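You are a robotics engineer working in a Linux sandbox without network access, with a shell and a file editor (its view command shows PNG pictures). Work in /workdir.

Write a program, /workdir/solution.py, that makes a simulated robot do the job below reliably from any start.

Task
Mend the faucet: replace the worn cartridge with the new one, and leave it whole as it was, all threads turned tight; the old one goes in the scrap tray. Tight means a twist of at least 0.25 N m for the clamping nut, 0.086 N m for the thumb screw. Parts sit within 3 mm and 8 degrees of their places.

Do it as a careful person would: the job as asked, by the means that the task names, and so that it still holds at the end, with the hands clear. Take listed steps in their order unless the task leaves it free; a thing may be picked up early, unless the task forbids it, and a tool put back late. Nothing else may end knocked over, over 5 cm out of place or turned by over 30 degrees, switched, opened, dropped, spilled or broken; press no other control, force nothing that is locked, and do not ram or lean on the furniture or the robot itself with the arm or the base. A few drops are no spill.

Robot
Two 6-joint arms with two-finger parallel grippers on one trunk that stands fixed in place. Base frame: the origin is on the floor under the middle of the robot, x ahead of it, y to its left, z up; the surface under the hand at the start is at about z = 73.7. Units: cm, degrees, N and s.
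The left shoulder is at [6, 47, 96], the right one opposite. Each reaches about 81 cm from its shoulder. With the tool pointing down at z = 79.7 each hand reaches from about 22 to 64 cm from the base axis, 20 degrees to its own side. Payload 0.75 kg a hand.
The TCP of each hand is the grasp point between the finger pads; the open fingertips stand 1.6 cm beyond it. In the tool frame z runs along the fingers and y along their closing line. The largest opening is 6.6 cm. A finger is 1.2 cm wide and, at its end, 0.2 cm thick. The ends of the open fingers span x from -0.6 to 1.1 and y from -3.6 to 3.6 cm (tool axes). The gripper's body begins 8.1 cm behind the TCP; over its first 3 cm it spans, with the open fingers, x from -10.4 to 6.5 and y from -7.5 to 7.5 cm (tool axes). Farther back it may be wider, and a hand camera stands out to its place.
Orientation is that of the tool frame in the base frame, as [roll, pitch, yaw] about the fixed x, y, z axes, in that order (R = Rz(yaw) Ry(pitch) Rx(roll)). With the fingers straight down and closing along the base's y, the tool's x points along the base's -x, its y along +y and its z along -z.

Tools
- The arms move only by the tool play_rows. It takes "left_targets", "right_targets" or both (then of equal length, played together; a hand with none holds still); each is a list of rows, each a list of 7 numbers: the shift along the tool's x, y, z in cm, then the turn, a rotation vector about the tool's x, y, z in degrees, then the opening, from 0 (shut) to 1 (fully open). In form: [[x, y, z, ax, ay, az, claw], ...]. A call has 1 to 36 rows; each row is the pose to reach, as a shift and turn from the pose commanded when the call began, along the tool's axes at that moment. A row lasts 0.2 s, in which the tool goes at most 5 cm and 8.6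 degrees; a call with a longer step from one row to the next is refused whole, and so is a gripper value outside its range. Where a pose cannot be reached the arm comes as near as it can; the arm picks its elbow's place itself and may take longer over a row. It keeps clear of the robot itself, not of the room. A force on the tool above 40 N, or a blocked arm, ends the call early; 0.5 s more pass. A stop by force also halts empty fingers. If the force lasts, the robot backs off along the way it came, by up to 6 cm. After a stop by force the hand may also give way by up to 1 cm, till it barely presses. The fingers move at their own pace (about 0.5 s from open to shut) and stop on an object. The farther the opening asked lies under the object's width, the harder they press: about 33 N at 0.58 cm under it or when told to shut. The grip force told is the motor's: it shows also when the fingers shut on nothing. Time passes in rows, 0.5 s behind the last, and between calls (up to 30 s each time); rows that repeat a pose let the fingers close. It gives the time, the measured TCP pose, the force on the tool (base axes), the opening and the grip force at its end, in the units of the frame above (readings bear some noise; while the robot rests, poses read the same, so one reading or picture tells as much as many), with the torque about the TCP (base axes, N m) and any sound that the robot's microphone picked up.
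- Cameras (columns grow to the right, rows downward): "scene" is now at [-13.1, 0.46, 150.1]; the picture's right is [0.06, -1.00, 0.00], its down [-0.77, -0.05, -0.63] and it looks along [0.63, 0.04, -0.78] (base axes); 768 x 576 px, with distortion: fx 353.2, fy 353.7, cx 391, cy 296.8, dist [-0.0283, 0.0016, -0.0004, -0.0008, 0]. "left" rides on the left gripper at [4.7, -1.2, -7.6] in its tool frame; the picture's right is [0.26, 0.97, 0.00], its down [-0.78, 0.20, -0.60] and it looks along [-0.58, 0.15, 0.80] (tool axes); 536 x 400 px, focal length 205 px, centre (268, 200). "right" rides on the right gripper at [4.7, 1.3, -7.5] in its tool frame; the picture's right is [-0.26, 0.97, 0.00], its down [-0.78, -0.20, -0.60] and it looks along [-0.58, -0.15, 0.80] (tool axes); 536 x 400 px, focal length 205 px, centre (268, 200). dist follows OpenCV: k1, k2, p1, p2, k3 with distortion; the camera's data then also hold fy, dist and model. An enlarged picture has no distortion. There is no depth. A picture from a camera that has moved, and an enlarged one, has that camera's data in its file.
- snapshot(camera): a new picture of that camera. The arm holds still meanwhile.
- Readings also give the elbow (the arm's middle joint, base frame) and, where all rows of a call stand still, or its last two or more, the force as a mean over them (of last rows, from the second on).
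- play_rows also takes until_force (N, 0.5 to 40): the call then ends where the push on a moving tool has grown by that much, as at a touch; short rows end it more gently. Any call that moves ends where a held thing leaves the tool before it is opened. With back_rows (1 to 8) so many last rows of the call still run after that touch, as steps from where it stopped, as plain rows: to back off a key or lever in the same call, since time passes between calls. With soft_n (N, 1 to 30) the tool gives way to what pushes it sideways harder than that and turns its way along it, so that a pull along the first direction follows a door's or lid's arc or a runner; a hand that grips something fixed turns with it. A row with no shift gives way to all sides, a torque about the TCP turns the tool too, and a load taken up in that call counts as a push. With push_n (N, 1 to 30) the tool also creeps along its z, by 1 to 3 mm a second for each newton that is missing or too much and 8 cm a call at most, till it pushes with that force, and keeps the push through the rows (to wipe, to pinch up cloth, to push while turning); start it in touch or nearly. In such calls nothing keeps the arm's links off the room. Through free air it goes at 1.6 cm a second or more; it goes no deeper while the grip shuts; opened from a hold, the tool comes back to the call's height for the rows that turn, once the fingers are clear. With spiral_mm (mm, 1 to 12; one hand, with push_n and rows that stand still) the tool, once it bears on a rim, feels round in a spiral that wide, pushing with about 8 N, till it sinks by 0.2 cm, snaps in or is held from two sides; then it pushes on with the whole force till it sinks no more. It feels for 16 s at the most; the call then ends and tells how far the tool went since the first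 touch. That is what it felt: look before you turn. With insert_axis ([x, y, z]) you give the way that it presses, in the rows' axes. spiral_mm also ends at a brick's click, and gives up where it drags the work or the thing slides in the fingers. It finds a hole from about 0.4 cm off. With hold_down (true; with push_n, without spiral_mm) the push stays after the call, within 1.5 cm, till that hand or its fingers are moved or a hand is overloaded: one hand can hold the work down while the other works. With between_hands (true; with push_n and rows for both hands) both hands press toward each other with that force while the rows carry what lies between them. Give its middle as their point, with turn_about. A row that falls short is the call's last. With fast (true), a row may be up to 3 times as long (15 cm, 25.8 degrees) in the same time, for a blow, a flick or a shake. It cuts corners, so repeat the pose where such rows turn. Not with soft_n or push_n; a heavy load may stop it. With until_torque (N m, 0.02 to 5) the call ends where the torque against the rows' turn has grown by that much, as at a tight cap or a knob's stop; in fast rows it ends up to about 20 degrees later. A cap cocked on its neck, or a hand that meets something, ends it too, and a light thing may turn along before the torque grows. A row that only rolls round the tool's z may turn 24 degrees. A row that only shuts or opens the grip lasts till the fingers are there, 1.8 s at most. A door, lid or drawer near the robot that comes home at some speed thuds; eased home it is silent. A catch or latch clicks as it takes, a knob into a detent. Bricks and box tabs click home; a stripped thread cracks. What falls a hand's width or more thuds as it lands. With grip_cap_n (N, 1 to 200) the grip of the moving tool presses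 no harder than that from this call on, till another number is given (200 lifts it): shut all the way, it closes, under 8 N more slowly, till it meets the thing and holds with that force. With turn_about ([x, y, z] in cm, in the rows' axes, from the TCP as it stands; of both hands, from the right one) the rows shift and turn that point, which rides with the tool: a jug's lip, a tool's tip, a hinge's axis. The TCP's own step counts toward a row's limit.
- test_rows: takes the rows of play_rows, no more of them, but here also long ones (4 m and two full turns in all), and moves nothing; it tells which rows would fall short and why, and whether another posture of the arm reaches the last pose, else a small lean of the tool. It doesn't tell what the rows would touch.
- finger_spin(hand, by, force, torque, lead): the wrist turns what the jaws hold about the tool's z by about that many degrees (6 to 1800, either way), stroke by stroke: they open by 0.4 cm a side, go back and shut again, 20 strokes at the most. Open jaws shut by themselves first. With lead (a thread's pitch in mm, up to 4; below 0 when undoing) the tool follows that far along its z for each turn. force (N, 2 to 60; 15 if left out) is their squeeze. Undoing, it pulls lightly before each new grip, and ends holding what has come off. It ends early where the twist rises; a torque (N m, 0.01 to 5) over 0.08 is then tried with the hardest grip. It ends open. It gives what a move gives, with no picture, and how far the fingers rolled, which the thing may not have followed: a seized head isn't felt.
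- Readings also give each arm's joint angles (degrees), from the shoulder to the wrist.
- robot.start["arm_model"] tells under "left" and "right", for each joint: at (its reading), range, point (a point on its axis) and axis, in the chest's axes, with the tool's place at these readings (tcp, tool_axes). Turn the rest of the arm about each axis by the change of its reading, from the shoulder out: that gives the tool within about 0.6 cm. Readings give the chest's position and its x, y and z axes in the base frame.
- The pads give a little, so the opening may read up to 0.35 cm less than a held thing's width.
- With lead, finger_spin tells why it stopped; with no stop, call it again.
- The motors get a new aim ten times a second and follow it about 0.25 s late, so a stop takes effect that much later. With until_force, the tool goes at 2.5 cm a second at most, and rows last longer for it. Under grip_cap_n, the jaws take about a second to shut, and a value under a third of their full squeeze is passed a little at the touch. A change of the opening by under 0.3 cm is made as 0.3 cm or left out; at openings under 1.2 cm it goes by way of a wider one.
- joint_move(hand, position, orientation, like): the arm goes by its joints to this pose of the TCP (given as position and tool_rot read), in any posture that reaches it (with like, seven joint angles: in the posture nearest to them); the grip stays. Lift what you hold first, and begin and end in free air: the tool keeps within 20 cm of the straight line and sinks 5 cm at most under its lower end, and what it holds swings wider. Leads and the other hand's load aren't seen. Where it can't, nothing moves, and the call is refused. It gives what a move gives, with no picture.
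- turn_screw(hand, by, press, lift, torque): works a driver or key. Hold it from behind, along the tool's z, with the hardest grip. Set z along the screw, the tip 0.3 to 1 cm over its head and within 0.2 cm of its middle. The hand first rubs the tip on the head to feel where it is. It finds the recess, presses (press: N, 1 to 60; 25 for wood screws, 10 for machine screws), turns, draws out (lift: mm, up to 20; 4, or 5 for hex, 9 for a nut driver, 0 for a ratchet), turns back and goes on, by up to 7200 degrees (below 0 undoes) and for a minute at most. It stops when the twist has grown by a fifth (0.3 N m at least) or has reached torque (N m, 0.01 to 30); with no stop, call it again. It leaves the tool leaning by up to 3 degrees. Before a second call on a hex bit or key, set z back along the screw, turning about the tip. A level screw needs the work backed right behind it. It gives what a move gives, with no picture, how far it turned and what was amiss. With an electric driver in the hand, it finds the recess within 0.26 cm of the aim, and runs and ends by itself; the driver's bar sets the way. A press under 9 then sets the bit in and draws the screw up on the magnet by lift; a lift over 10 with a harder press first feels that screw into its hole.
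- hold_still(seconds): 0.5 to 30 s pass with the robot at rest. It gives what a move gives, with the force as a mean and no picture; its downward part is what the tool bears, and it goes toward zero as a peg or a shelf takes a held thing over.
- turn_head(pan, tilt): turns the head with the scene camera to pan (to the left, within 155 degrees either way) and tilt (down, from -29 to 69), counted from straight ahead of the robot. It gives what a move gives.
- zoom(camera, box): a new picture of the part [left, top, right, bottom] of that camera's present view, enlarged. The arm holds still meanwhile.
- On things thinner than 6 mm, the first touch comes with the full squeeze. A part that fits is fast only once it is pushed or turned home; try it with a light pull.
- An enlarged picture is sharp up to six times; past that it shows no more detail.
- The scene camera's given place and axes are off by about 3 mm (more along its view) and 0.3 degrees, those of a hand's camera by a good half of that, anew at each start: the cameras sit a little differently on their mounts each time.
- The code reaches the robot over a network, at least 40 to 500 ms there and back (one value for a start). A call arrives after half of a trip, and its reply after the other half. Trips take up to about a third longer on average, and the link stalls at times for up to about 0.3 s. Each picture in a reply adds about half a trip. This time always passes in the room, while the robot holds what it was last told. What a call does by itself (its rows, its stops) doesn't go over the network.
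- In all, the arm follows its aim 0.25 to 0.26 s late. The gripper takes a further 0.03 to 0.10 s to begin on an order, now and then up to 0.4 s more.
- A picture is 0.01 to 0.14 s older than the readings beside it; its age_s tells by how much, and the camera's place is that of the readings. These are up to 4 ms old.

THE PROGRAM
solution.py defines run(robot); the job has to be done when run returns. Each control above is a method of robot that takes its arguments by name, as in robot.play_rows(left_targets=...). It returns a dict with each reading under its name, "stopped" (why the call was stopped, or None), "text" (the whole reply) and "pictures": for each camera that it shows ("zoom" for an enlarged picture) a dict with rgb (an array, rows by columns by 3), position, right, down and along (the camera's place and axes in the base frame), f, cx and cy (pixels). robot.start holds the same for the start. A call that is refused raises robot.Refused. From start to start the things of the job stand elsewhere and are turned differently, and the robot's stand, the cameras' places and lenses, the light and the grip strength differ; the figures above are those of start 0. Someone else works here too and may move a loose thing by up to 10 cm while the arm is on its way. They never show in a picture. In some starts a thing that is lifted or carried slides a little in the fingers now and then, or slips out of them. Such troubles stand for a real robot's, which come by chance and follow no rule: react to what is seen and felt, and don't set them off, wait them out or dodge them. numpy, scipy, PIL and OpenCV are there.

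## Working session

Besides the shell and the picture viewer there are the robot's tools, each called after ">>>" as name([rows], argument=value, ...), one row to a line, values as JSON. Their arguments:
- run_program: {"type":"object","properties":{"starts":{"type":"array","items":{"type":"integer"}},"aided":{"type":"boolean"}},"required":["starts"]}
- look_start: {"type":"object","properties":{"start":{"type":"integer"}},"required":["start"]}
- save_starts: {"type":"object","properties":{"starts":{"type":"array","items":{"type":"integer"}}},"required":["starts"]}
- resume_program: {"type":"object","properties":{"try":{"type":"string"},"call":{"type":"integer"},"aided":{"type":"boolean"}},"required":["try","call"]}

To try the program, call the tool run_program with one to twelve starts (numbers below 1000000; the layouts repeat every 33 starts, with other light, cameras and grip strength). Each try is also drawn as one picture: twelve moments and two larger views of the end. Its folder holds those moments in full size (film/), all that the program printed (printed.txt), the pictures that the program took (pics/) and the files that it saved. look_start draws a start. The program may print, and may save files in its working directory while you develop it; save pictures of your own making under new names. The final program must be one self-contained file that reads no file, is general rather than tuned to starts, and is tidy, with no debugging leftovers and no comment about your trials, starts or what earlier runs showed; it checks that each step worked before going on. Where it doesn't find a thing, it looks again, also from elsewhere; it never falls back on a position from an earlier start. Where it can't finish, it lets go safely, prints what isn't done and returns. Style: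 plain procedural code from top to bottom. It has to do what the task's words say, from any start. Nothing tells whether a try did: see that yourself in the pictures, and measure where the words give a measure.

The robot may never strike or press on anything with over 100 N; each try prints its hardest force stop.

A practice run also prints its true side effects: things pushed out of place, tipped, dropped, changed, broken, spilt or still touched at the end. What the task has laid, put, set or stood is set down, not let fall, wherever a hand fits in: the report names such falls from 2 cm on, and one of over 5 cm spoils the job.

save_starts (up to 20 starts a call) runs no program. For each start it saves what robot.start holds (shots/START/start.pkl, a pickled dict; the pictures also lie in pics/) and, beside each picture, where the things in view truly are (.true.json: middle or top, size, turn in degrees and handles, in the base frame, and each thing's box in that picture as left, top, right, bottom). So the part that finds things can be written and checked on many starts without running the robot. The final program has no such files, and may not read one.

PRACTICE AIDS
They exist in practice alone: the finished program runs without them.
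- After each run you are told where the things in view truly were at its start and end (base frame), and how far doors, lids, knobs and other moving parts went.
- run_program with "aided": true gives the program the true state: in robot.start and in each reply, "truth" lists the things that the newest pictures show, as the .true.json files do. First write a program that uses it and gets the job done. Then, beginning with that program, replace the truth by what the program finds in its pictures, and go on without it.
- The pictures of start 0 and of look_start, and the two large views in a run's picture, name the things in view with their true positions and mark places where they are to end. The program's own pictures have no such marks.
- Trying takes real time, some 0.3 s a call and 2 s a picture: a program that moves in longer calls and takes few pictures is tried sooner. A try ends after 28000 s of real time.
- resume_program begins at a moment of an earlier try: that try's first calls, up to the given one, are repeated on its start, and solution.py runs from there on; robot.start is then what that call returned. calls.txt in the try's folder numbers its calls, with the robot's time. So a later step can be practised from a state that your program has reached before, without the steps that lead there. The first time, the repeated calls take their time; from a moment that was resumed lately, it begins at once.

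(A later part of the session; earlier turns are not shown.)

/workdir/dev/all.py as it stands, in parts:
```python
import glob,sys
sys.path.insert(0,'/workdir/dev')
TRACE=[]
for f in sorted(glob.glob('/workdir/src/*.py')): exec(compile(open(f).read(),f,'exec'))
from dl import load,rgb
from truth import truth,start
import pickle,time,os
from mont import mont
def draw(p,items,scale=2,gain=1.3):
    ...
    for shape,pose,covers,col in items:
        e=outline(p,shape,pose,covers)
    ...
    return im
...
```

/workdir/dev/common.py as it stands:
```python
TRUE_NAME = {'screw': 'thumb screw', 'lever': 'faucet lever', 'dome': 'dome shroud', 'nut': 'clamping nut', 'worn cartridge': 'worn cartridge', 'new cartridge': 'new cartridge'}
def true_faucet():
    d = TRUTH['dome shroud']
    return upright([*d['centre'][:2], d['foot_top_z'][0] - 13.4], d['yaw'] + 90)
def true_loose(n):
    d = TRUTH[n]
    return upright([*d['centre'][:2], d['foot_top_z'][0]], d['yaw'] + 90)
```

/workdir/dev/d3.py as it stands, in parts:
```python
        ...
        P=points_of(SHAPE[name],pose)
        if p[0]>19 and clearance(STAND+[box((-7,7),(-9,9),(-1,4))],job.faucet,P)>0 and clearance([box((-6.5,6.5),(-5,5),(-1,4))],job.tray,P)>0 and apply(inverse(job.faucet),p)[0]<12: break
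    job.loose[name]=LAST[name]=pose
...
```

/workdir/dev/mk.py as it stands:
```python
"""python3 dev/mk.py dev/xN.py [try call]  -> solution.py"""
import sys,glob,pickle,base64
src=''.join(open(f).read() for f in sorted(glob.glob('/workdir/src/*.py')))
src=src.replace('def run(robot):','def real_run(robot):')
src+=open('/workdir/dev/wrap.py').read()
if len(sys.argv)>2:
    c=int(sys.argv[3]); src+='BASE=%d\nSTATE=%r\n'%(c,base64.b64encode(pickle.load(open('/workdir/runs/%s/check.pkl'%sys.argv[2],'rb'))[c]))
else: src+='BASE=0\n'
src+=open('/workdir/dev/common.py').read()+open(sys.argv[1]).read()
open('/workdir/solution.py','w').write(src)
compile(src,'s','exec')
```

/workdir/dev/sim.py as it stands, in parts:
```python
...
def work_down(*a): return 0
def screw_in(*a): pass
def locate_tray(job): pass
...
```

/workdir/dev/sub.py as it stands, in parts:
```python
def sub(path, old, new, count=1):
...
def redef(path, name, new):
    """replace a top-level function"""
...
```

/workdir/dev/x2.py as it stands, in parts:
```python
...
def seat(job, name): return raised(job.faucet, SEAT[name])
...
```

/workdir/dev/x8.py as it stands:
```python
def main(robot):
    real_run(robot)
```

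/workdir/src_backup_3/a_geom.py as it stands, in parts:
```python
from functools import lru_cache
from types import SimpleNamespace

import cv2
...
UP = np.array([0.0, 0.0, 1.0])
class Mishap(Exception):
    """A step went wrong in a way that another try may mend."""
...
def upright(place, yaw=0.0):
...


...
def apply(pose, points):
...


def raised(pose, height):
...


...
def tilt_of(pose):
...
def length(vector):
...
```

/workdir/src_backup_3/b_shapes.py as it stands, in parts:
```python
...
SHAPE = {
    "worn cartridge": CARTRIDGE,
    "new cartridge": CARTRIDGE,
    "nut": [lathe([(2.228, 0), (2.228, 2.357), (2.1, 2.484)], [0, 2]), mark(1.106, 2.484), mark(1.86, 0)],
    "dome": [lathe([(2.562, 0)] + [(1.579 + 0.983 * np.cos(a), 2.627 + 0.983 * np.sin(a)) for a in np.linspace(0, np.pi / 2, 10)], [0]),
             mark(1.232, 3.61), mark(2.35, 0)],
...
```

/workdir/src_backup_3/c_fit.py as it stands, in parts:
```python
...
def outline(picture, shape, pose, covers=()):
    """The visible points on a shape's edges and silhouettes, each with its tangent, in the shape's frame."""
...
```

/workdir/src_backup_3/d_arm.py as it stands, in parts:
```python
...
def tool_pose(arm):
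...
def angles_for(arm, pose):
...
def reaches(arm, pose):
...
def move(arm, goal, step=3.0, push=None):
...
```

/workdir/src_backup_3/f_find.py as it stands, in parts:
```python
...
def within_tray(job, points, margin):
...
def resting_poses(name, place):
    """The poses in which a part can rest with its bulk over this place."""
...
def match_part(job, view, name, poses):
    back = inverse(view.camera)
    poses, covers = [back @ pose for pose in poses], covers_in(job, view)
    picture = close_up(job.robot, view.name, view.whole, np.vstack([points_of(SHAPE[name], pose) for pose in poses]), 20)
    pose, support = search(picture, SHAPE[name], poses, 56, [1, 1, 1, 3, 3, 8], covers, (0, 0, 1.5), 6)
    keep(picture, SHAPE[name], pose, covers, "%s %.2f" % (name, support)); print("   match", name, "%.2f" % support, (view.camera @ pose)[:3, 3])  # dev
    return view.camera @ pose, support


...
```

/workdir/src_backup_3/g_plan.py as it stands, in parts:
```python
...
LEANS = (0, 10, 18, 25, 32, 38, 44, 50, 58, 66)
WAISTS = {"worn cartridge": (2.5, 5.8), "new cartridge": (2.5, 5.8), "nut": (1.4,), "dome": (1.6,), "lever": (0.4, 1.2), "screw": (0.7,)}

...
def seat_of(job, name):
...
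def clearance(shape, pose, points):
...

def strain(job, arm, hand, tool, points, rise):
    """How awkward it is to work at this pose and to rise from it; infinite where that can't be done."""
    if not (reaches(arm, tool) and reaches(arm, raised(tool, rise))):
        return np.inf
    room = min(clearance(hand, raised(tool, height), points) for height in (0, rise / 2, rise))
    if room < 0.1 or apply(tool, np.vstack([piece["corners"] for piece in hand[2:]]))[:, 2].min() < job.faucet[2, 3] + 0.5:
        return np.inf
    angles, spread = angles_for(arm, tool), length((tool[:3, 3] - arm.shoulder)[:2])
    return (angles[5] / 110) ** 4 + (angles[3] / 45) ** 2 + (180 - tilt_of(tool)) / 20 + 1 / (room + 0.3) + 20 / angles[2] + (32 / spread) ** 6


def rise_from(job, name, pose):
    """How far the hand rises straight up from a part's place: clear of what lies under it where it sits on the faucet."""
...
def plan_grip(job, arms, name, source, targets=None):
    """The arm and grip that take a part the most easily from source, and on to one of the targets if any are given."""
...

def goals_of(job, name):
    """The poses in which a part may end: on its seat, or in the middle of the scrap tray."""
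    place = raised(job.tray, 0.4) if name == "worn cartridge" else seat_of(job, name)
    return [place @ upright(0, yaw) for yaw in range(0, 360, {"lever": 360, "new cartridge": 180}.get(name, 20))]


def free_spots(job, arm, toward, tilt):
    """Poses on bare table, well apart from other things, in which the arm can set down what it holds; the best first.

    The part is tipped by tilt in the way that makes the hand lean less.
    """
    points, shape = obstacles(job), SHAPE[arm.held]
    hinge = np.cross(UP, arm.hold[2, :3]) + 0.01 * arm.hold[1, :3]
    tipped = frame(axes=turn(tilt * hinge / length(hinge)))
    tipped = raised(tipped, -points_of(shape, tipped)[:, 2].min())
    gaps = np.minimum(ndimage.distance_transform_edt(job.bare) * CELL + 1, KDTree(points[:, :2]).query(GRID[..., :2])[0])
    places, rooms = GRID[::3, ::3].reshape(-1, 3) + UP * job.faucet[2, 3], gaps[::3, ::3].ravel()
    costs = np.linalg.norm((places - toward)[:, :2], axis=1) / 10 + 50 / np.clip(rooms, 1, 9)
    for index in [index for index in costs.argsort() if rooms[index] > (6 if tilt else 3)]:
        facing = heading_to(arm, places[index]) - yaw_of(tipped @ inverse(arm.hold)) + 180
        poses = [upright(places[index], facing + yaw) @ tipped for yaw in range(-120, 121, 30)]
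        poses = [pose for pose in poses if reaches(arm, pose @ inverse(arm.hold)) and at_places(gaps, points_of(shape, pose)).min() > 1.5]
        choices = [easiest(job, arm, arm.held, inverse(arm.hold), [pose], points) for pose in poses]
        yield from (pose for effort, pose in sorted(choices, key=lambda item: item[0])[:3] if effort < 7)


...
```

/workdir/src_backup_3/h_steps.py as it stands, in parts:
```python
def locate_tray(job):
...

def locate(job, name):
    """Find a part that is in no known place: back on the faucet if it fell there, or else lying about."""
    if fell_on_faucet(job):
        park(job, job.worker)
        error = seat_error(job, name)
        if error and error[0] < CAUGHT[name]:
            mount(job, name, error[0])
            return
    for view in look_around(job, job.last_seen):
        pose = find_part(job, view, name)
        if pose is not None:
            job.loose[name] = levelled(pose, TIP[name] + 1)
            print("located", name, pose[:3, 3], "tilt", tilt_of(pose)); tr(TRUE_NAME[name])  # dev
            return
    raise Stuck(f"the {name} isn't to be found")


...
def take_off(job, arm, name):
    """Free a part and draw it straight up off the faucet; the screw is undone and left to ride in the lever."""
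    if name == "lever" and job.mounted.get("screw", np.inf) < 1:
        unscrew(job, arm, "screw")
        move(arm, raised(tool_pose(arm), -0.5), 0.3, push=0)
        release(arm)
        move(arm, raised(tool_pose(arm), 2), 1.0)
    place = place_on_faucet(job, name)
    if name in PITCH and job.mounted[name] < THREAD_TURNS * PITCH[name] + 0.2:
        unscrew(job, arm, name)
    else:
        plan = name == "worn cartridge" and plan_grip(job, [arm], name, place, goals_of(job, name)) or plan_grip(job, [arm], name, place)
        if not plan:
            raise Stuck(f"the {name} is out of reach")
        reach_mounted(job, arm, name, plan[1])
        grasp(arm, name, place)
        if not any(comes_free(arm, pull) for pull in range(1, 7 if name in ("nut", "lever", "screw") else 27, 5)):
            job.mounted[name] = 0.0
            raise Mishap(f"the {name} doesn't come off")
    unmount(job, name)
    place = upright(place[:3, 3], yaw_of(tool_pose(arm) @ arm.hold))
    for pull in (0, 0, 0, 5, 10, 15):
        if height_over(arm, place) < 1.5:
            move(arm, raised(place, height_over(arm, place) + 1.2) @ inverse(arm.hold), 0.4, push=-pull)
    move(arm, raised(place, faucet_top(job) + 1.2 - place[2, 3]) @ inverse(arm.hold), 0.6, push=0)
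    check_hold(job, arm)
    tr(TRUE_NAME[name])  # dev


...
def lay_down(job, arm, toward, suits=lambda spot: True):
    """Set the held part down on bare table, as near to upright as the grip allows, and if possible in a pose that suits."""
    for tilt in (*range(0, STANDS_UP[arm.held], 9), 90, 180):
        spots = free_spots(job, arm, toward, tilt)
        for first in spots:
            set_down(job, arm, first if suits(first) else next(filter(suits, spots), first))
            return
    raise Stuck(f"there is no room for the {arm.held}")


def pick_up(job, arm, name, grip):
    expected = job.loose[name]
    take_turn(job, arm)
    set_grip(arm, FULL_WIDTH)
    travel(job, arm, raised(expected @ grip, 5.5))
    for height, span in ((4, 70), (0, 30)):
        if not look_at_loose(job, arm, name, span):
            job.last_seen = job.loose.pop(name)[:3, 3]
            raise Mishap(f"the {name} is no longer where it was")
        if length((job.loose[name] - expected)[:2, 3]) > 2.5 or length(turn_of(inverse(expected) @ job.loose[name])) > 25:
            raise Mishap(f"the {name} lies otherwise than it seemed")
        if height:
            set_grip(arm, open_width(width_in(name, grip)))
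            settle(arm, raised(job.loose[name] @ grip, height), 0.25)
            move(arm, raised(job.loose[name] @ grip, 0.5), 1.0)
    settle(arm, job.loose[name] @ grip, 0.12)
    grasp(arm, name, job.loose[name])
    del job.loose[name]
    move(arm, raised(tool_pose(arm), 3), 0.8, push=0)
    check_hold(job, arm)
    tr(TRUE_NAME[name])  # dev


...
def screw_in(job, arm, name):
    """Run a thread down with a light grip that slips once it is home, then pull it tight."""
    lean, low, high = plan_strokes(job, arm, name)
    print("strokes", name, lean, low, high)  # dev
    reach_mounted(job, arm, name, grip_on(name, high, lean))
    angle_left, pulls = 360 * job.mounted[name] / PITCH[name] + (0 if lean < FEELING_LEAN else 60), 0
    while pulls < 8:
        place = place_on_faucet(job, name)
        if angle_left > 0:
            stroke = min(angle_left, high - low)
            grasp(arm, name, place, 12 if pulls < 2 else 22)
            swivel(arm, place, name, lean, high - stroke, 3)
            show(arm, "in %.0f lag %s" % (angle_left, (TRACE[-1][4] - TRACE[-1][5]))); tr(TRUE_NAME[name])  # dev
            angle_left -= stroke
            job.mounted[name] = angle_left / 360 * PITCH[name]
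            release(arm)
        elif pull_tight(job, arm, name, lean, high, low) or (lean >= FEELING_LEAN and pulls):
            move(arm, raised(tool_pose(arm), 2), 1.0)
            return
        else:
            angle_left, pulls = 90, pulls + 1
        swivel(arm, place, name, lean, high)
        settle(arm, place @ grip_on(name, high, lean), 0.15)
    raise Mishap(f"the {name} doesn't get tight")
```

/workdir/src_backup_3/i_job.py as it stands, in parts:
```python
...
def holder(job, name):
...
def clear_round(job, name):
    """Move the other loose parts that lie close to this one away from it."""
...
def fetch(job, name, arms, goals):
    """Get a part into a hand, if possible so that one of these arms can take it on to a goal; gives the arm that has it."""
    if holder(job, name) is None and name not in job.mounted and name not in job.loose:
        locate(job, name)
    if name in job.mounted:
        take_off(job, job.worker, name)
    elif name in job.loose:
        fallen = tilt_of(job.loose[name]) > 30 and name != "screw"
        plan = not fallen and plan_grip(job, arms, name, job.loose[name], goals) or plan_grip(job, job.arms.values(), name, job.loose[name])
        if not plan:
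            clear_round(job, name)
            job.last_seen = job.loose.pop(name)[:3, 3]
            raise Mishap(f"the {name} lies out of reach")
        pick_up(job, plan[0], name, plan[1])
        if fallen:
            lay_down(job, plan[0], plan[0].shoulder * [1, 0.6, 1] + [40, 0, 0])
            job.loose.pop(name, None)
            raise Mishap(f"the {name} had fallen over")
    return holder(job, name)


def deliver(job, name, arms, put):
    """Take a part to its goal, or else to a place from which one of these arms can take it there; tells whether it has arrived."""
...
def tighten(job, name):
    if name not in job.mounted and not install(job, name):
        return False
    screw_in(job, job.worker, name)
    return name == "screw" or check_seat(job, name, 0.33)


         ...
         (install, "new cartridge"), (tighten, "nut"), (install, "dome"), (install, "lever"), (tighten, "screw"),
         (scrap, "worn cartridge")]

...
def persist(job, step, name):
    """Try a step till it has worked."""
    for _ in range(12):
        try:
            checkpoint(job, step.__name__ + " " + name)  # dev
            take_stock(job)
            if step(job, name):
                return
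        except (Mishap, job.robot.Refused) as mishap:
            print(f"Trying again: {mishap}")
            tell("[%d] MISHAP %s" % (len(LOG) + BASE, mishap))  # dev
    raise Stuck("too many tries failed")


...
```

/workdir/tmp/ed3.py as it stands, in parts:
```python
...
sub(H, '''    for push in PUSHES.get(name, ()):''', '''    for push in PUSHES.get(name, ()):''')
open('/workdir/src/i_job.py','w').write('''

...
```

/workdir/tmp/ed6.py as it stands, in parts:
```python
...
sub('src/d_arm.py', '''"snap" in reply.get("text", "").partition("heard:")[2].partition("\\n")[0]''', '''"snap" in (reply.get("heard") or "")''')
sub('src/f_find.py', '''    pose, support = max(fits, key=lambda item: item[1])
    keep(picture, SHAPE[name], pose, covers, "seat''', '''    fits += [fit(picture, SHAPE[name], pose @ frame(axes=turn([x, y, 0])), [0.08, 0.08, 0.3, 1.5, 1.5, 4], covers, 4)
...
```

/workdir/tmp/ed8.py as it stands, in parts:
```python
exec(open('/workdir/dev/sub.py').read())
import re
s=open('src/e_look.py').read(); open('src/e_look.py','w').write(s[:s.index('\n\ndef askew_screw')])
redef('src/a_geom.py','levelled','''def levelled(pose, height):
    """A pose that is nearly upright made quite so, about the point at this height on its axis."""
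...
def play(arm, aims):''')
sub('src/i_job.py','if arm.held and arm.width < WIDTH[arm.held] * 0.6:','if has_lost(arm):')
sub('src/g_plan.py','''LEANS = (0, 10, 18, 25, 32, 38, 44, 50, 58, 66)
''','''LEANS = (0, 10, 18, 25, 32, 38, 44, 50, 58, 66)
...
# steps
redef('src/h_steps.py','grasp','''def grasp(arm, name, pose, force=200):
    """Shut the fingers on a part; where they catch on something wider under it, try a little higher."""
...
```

```bash
cd /workdir && cat > dev/ed9.py <<'EOF'
exec(open('/workdir/dev/sub.py').read())
sub('src/g_plan.py','''    for index in [index for index in costs.argsort() if rooms[index] > (6 if tilt else 3)]:
        facing''','''    for index in (index for index in costs.argsort() if rooms[index] > (6 if tilt else 3)):
        facing''')
sub('src/g_plan.py','''        yield from (pose for effort, pose in sorted(choices, key=lambda item: item[0])[:3] if effort < 7)
''','''        for effort, pose in sorted(choices, key=lambda item: item[0])[:3]:
            if effort < 7:
                rooms[np.linalg.norm(places - places[index], axis=1) < 4] = 0
                yield pose
''')
sub('src/h_steps.py','next(filter(suits, spots), first)','next(filter(suits, islice(spots, 90)), first)')
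sub('src/a_geom.py','from functools import lru_cache\n','from functools import lru_cache\nfrom itertools import islice\n')
EOF
python3 dev/ed9.py; sed -i 's/if p\[0\]>19 and/if p[0]>22 and/' dev/d3.py
(timeout 550 python3 dev/d3.py 1 12 4 > tmp/d3a.txt 2>&1 &  timeout 550 python3 dev/d3.py 2 16 0 > tmp/d3b.txt 2>&1; wait); cat tmp/d3a.txt tmp/d3b.txt | cut -c1-230
```

```text
28 screw [24. 31.] [-12.   3.] [-0.9  0.5  0. ] STUCK too many tries failed 1s
16 screw [40.  3.] [ -3. -14.] [0.9 0.5 0. ] STUCK too many tries failed 2s
27 screw [45.  2.] [ -2. -12.] [0.5 0.9 0. ] STUCK too many tries failed 1s
30 screw [35. 11.] [ -2. -11.] [-1.   0.3  0. ] STUCK too many tries failed 2s
29 screw [ 57. -23.] [  6. -41.] [-0.3 -1.   0. ] STUCK too many tries failed scr:R35w1.7/54 @40,-4 t90 scr:L35w1.7/54 @34,-6 t90 scr:L30w1.7/59 @34,-6 t90 scr:L30w1.7/59 @34,-6 210s
17 screw [43. 32.] [-0. 17.] [ 0.  0. -1.] STUCK too many tries failed scr:L0w1.7/179 @32,-4 t180 scr:R0w1.7/180 @32,-4 t180 scr:R0w1.7/179 @32,-4 t180 scr:R0w1.7/179 @32,-4 28s
37 screw [27. 47.] [-5. 17.] [ 0.9 -0.5  0. ] STUCK too many tries failed scr:L10w1.7/79 @30,-8 t90 scr:L30w1.7/59 @30,-8 t90 scr:L30w1.7/59 @30,-8 t90 scr:L30w1.7/59 @30,-8 212s
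50 new cartridge [38.  1.] [ -6. -13.] [0. 0. 1.] new:L0 0s
5 new cartridge [50.  1.] [  2. -15.] [-0.5  0.9  0. ] STUCK too many tries failed new:L18w3.2/75 @45,35 t90 new:L15w3.2/75 @45,35 t90 new:L15w3.2/75 @45,35 t90 new:L15w3.2/75 @45,35 66s
2 new cartridge [26. 11.] [-14.   2.] [0. 0. 1.] new:L0 0s
53 new cartridge [32. 12.] [-11. -13.] [-0.5  0.9  0. ] new:L11w1.0/94 @46,46 t90 new:L40w3.2/50 @46,46 new:L0 5s
26 new cartridge [32.  2.] [ -8. -21.] [-1.  -0.3  0. ] new:R20w3.2/70 @42,5 t90 new:R30w3.2/60 @39,5 t18 new:L0 3s
41 new cartridge [25. 22.] [-17.   6.] [0.3 1.  0. ] new:L36w1.0/54 @46,34 new:L0 0s
34 new cartridge [50. 31.] [ 6. 20.] [-0.7 -0.7  0. ] STUCK too many tries failed new:L20w3.2/70 @46,30 t90 new:L20w3.2/70 @46,30 t90 new:L20w3.2/70 @46,30 t90 new:L20w3.2/70 @46,30 62s
45 new cartridge [43.  2.] [ -4. -17.] [1. 0. 0.] new:L7w3.2/85 @46,40 t90 new:L40w3.2/49 @46,40 new:L0 5s
29 new cartridge [ 38. -12.] [-11. -26.] [0.3 1.  0. ] new:L30w1.0/59 @42,35 LIM[-16. -34.  40. -25. 128. -16.] new:L0 0s
29 new cartridge [45. -1.] [ -2. -17.] [-0.5 -0.9  0. ] new:R30w3.2/59 @40,-4 t18 new:L18 2s
11 new cartridge [29. -6.] [-12. -19.] [-0.7 -0.7  0. ] new:R10w3.2/80 @45,-6 t90 new:R30w3.2/59 @39,-6 t18 new:L18 3s
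41 new cartridge [50. -2.] [  9. -16.] [-0.5  0.9  0. ] STUCK too many tries failed new:L21w3.2/70 @46,34 t90 new:L20w3.2/70 @46,34 t90 new:L20w3.2/70 @46,34 t90 new:L20w3.2/70 @46,34 59s
59 new cartridge [32.  6.] [ -8. -16.] [0. 0. 1.] new:L0 0s
18 new cartridge [27.  9.] [-15. -11.] [-0.9  0.5  0. ] STUCK too many tries failed new:L7w3.2/94 @46,40 t90 new:L10w3.2/79 @46,40 t90 new:L10w3.2/79 @46,40 t90 new:L10w3.2/79 @46,40 53s
27 new cartridge [31. 32.] [ 3. 21.] [ 0.5 -0.9  0. ] new:L16w3.2/74 @54,40 t18 new:L0 5s
33 new cartridge [35. 29.] [-6. 14.] [0.9 0.5 0. ] new:L35w3.2/54 @48,34 new:L0 0s
```

```bash
cd /workdir && cat > dev/ed10.py <<'EOF'
exec(open('/workdir/dev/sub.py').read())
sub('src/g_plan.py','"screw": (0.7,)}','"screw": (0.7, 1.15)}')
redef('src/g_plan.py','strain','''
def strain(job, arm, hand, tool, points, rise):
    """How awkward it is to work at this pose and to rise from it; infinite where that can't be done."""
    lowest = apply(tool, np.vstack([piece["corners"] for piece in hand[2:]]))[:, 2].min()
    if lowest < job.faucet[2, 3] + 0.5 or not reaches(arm, tool) or not reaches(arm, raised(tool, rise)):
        return np.inf
    room = min(clearance(hand, raised(tool, height), points) for height in (0, rise / 2, rise))
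    if room < 0.1:
        return np.inf
    angles, spread = angles_for(arm, tool), length((tool[:3, 3] - arm.shoulder)[:2])
    return (angles[5] / 110) ** 4 + (angles[3] / 45) ** 2 + (180 - tilt_of(tool)) / 20 + 1 / (room + 0.3) + 20 / angles[2] + (32 / spread) ** 6
''')
redef('src/g_plan.py','goals_of','''
def goals_of(job, name):
    """The poses in which a part may end: in the middle of the scrap tray, or on its seat."""
    if name == "worn cartridge":
        return resting_poses(name, apply(job.tray, UP * 0.4))
    return [seat_of(job, name) @ upright(0, yaw) for yaw in range(0, 360, {"lever": 360, "new cartridge": 180}.get(name, 20))]
''')
sub('src/h_steps.py','9), 90, 180):','9), 90, 110, 180):')
redef('src/i_job.py','fetch','''
def find_missing(job, name):
    if holder(job, name) is None and name not in job.mounted and name not in job.loose:
        locate(job, name)


def forget(job, name):
    if name in job.loose:
        job.last_seen = job.loose.pop(name)[:3, 3]


def stand_up(job, arm):
    """Set a part that had fallen over down on its foot, or else in such a way that the next grip can."""
    name = arm.held

    def is_handy(spot):
        plan = plan_grip(job, job.arms.values(), name, spot)
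        return plan and tilt_of(plan[1]) > 118

    lay_down(job, arm, arm.shoulder * [1, 0.6, 1] + [40, 0, 0], is_handy)
    forget(job, name)


def fetch(job, name, arms, goals):
    """Get a part into a hand, if possible so that one of these arms can take it on to a goal; gives the arm that has it."""
    find_missing(job, name)
    if name in job.mounted:
        take_off(job, job.worker, name)
    elif name in job.loose:
        fallen = tilt_of(job.loose[name]) > 30 and name not in ("screw", "worn cartridge")
        plan = not fallen and plan_grip(job, arms, name, job.loose[name], goals) or plan_grip(job, job.arms.values(), name, job.loose[name])
        if not plan:
            clear_round(job, name)
            forget(job, name)
            raise Mishap(f"the {name} lies out of reach")
        pick_up(job, plan[0], name, plan[1])
        if fallen:
            stand_up(job, plan[0])
            raise Mishap(f"the {name} had fallen over")
    return holder(job, name)
''')
sub('src/i_job.py','''    if holder(job, name) is None and name not in job.mounted and name not in job.loose:
        locate(job, name)
    if name not in job.loose or''','''    find_missing(job, name)
    if name not in job.loose or''')
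redef('src/i_job.py','scrap','''
def is_in_tray(job, name):
    return name in job.loose and within_tray(job, apply(job.loose[name], UP * 2.5), 1)


def scrap(job, name):
    """Set a part down in the scrap tray; one that has fallen into it is left only if the fingers can't get at it."""
    find_missing(job, name)
    return job.tries > 5 and is_in_tray(job, name) or deliver(job, name, list(job.arms.values()), set_down)


def check_scrap(job, name):
    """Look whether a part is still in the scrap tray, and put it back if it isn't."""
    if job.tries == 0:
        forget(job, name)
    locate_tray(job)
    find_missing(job, name)
    return is_in_tray(job, name) or scrap(job, name)
''')
sub('src/i_job.py','''         (scrap, "worn cartridge")]''','''         (check_scrap, "worn cartridge")]''')
sub('src/i_job.py','    for _ in range(12):\n','    for job.tries in range(14):\n')
sub('src/i_job.py','done=0,','done=0, tries=0,')
sub('src/i_job.py','''    screw_in(job, job.worker, name)
''','''    if not screw_in(job, job.worker, name):
        take_off(job, job.worker, name)
        raise Mishap(f"the {name} didn't get tight")
''')
sub('src/h_steps.py','''then pull it tight."""''','''then pull it tight; tells whether it got tight."""''')
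sub('src/h_steps.py','''            move(arm, raised(tool_pose(arm), 2), 1.0)
            return
        else:
            angle_left, pulls''','''            break
        else:
            angle_left, pulls''')
sub('src/h_steps.py','''    raise Mishap(f"the {name} doesn't get tight")''','''    move(arm, raised(tool_pose(arm), 2), 1.0)
    return pulls < 8''')
sub('src/h_steps.py','''            job.last_seen = job.loose.pop(name)[:3, 3]
''','''            forget(job, name)
''')
# move forget to h_steps
s=open('/workdir/src/i_job.py').read()
f='''def forget(job, name):
    if name in job.loose:
        job.last_seen = job.loose.pop(name)[:3, 3]


'''
open('/workdir/src/i_job.py','w').write(s.replace(f,''))
sub('src/h_steps.py','def locate(job, name):',f+'def locate(job, name):')
sub('src/f_find.py','''(0, 0, 1.5), 6)
''','''(0, 0, 1.5), 6)
    support *= min(1, 0.35 + len(outline(picture, SHAPE[name], pose, covers)) / len(all_edges(SHAPE[name])) * 1.2)
''')
EOF
sed -n 1,200p runs/033_start18/dev.txt | grep -n "match\|located\|spots\|DROP" | head -20; ls runs | tail -30 | tr '\n' ' '
```

```text
5:   spots [(0.37, array([26.5 , 10.5 , 73.54]))]
6:   match new cartridge 0.68 [27.31 10.62 73.49]
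7:located new cartridge [27.31 10.62 73.49] tilt 0.8297713906313052
46:DROP lever [43. 41. 88.] -> [41.2, 38.6, 75.6] 0
50:   spots [(0.56, array([44.  , 41.5 , 73.54])), (0.38, array([40.5 , 37.  , 73.54])), (0.43, array([28.  , 42.  , 73.54])), (0.42, array([27.5 , 38.  , 73.54])), (0.18, array([49.  , 26.5 , 79.67])), (0.08, array([57.5 , 68.5 , 73.54])), (0.05, array([55.5 , 14.5 , 73.54]))]
51:   match lever 0.67 [43.79 41.29 75.38]
52:located lever [43.79 41.29 75.38] tilt 179.65973161075053
60:DROP dome [42. 19. 98.] -> [41.5, 19.4, 89.3] 0
123:DROP worn cartridge [32. -8. 85.] -> [32.8, -9.3, 77.7] 0
128:   spots [(0.56, array([34.  , -9.5 , 73.94])), (0.51, array([27.5 , 38.5 , 73.54])), (0.13, array([49.  , 26.5 , 79.67])), (0.08, array([57.  , 15.  , 73.54]))]
129:   match worn cartridge 0.71 [33.08 -9.49 73.79]
130:located worn cartridge [33.08 -9.49 73.79] tilt 0.18518811788271097
143:DROP new cartridge [42. 19. 95.] -> [41.4, 19.4, 90.8] 1
176:DROP nut [41. 19. 94.] -> [41.5, 19.4, 89.4] 0
182:   spots [(0.42, array([27.5 , 38.  , 73.54])), (0.43, array([28.  , 42.  , 73.54])), (0.13, array([49.  , 26.5 , 79.67])), (0.07, array([58.  , 15.  , 73.54])), (0.09, array([62.5 , 15.5 , 73.54])), (0.05, array([74.  , 17.  , 73.54])), (0.08, array([58.  , 68.5 , 73.54]))]
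183:   match nut 0.21 [27.52 38.71 75.25]
184:   match nut 0.22 [25.97 44.03 75.73]
185:   match nut 0.14 [46.39 25.78 81.35]
186:   match nut 0.82 [57.26 14.83 75.1 ]
187:located nut [57.26 14.83 75.1 ] tilt 92.71559000377512
032_start11 032_start12 032_start13 032_start14 032_start25 032_start3 032_start48 032_start6 032_start7 032_start8 032_start9 033_start15 033_start16 033_start17 033_start18 033_start20 033_start21 033_start22 033_start23 034_start22 035_start22 036_start22 037_start22 037_start23 037_start24 037_start26 037_start27 037_start29 037_start30 037_start31 
```

```bash
cd /workdir && python3 - <<'EOF'
s=open('dev/ed10.py').read()
s=s.replace('''    support *= min(1, 0.35 + len(outline(picture, SHAPE[name], pose, covers)) / len(all_edges(SHAPE[name])) * 1.2)
''','''    support *= min(1, 0.3 + len(outline(picture, SHAPE[name], pose, covers)) / (len(outline(picture, SHAPE[name], pose)) + 1))
''')
open('dev/ed10.py','w').write(s)
EOF
python3 dev/ed10.py; (timeout 560 python3 dev/d3.py 1 12 4 > tmp/d3a.txt 2>&1 &  (timeout 200 python3 dev/sim.py 0 4 25 48; timeout 360 python3 dev/d3.py 2 16 0) > tmp/d3b.txt 2>&1; wait); cat tmp/d3a.txt tmp/d3b.txt | cut -c1-230
```

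```text
28 screw [24. 31.] [-12.   3.] [-0.9  0.5  0. ] STUCK too many tries failed 4s
16 screw [40.  3.] [ -3. -14.] [0.9 0.5 0. ] STUCK too many tries failed 5s
27 screw [45.  2.] [ -2. -12.] [0.5 0.9 0. ] STUCK too many tries failed 4s
30 screw [35. 11.] [ -2. -11.] [-1.   0.3  0. ] STUCK too many tries failed 4s
29 screw [ 57. -23.] [  6. -41.] [-0.3 -1.   0. ] scr:R35w1.7/54 @40,-4 t90 scr:L35w1.7/54 2s
17 screw [43. 32.] [-0. 17.] [ 0.  0. -1.] STUCK too many tries failed scr:L0w1.7/179 @32,-4 t180 scr:R0w1.7/180 @32,-4 t180 scr:R0w1.7/179 @32,-4 t180 scr:R0w1.7/179 @32,-4 52s
37 screw [27. 47.] [-5. 17.] [ 0.9 -0.5  0. ] scr:L15w1.7/74 0s
25 screw [38. -6.] [ -1. -23.] [0.3 1.  0. ] scr:L30w1.7/59 0s
35 screw [40. -6.] [ -0. -14.] [-0.5 -0.9  0. ] STUCK too many tries failed 3s
38 screw [55.  5.] [  8. -12.] [-0.9  0.5  0. ] STUCK too many tries failed 3s
34 screw [ 39. -15.] [ -5. -26.] [ 0.  0. -1.] STUCK too many tries failed 3s
53 screw [28.  3.] [-15. -22.] [1.  0.3 0. ] scr:L25w1.7/65 0s
[0] MISHAP the nut didn't get tight
[0] MISHAP the nut didn't get tight
[0] MISHAP the nut didn't get tight
[0] MISHAP the nut didn't get tight
[0] MISHAP the nut didn't get tight
[0] MISHAP the nut didn't get tight
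[0] MISHAP the nut didn't get tight
[0] MISHAP the nut didn't get tight
[0] MISHAP the nut didn't get tight
[0] MISHAP the nut didn't get tight
[0] MISHAP the nut didn't get tight
[0] MISHAP the nut didn't get tight
[0] MISHAP the nut didn't get tight
[0] MISHAP the nut didn't get tight
0 47 (180) scr:L0 lev:L0 @42,34 dom:L0 @54,32 (180) nut:L0 @46,44 wor:L18 @34,-10 new:L0 nut:L0 (180) nut:L0 (180) nut:L0 (180) nut:L0 (180) nut:L0 (180) nut:L0 (180) nut:L0 (180) nut:L0 (180) nut:L0 (180) nut:L0 (180) nut:L0 (180
[0] MISHAP the nut didn't get tight
[0] MISHAP the nut didn't get tight
[0] MISHAP the nut didn't get tight
[0] MISHAP the nut didn't get tight
[0] MISHAP the nut didn't get tight
[0] MISHAP the nut didn't get tight
[0] MISHAP the nut didn't get tight
[0] MISHAP the nut didn't get tight
[0] MISHAP the nut didn't get tight
[0] MISHAP the nut didn't get tight
[0] MISHAP the nut didn't get tight
[0] MISHAP the nut didn't get tight
[0] MISHAP the nut didn't get tight
[0] MISHAP the nut didn't get tight
4 61 (100) scr:R25 lev:R25 @52,-54 dom:R18 @33,-40 (80) nut:R18 @40,-46 wor:R18 @28,-23 new:R18 nut:R18 (80) nut:R18 (80) nut:R18 (80) nut:R18 (80) nut:R18 (80) nut:R18 (80) nut:R18 (80) nut:R18 (80) nut:R18 (80) nut:R18 (80) nut:
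[0] MISHAP the nut didn't get tight
[0] MISHAP the nut didn't get tight
[0] MISHAP the nut didn't get tight
[0] MISHAP the nut didn't get tight
[0] MISHAP the nut didn't get tight
[0] MISHAP the nut didn't get tight
[0] MISHAP the nut didn't get tight
[0] MISHAP the nut didn't get tight
[0] MISHAP the nut didn't get tight
[0] MISHAP the nut didn't get tight
[0] MISHAP the nut didn't get tight
[0] MISHAP the nut didn't get tight
[0] MISHAP the nut didn't get tight
[0] MISHAP the nut didn't get tight
25 45 (180) scr:L0 lev:L0 @44,36 dom:L0 @56,36 (180) nut:L0 @48,47 wor:L32 @37,-15 new:L10 nut:L0 (180) nut:L0 (180) nut:L0 (180) nut:L0 (180) nut:L0 (180) nut:L0 (180) nut:L0 (180) nut:L0 (180) nut:L0 (180) nut:L0 (180) nut:L0 (1
[0] MISHAP the nut didn't get tight
[0] MISHAP the nut didn't get tight
[0] MISHAP the nut didn't get tight
[0] MISHAP the nut didn't get tight
[0] MISHAP the nut didn't get tight
[0] MISHAP the nut didn't get tight
[0] MISHAP the nut didn't get tight
[0] MISHAP the nut didn't get tight
[0] MISHAP the nut didn't get tight
[0] MISHAP the nut didn't get tight
[0] MISHAP the nut didn't get tight
[0] MISHAP the nut didn't get tight
[0] MISHAP the nut didn't get tight
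[0] MISHAP the nut didn't get tight
48 64 (90) scr:L38 lev:L25 @63,26 dom:L25 @63,40 (80) nut:L32 @72,32 wor:L32 @36,-15 new:R10 @34,-1 new:L25 nut:L32 (80) nut:L32 (80) nut:L32 (80) nut:L32 (80) nut:L32 (80) nut:L32 (80) nut:L32 (80) nut:L32 (80) nut:L32 (80) nut:L
50 new cartridge [38.  1.] [ -6. -13.] [0. 0. 1.] new:L0 0s
5 new cartridge [50.  1.] [  2. -15.] [-0.5  0.9  0. ] new:L18w3.2/75 @45,35 t90 new:L40w3.2/50 @45,35 new:L0 3s
2 new cartridge [26. 11.] [-14.   2.] [0. 0. 1.] new:L0 0s
53 new cartridge [32. 12.] [-11. -13.] [-0.5  0.9  0. ] new:L11w1.0/94 @46,46 t90 new:L40w3.2/50 @46,46 new:L0 2s
26 new cartridge [32.  2.] [ -8. -21.] [-1.  -0.3  0. ] new:R20w3.2/70 @42,5 t90 new:R30w3.2/60 @39,5 t18 new:L0 3s
41 new cartridge [25. 22.] [-17.   6.] [0.3 1.  0. ] new:L36w1.0/54 @46,34 new:L0 0s
34 new cartridge [50. 31.] [ 6. 20.] [-0.7 -0.7  0. ] new:L20w3.2/70 @46,30 t90 new:L40w3.2/50 @46,30 new:L0 2s
45 new cartridge [43.  2.] [ -4. -17.] [1. 0. 0.] new:L7w3.2/85 @46,40 t90 new:L40w3.2/49 @46,40 new:L0 2s
29 new cartridge [ 38. -12.] [-11. -26.] [0.3 1.  0. ] new:L30w1.0/59 @42,35 LIM[-16. -34.  40. -25. 128. -16.] new:L0 0s
29 new cartridge [45. -1.] [ -2. -17.] [-0.5 -0.9  0. ] new:R30w3.2/59 @40,-4 t18 new:L18 1s
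11 new cartridge [29. -6.] [-12. -19.] [-0.7 -0.7  0. ] new:R10w3.2/80 @45,-6 t90 new:R30w3.2/59 @39,-6 t18 new:L18 3s
41 new cartridge [50. -2.] [  9. -16.] [-0.5  0.9  0. ] new:L21w3.2/70 @46,34 t90 new:L40w3.2/50 @46,34 new:L0 2s
59 new cartridge [32.  6.] [ -8. -16.] [0. 0. 1.] new:L0 0s
18 new cartridge [27.  9.] [-15. -11.] [-0.9  0.5  0. ] new:L7w3.2/94 @42,40 t90 new:L40w3.2/49 @46,40 new:L0 3s
27 new cartridge [31. 32.] [ 3. 21.] [ 0.5 -0.9  0. ] new:L16w3.2/74 @54,40 t18 new:L0 2s
33 new cartridge [35. 29.] [-6. 14.] [0.9 0.5 0. ] new:L35w3.2/54 @48,34 new:L0 0s
```

```bash
cd /workdir && sed -i 's/^def screw_in(\*a): pass/def screw_in(*a): return True/' dev/sim.py && timeout 300 python3 dev/sim.py 0 4 | cut -c1-250 && python3 dev/mk.py dev/x8.py
```

```text
0 47 (180) scr:L0 lev:L0 @42,34 dom:L0 @54,32 (180) nut:L0 @46,44 wor:L18 @34,-10 new:L0 nut:L0 dom:L0 lev:L0 4s
4 61 (100) scr:R25 lev:R25 @52,-54 dom:R18 @33,-40 (80) nut:R18 @40,-46 wor:R18 @28,-23 new:R18 nut:R18 dom:R18 lev:R18 4s
```

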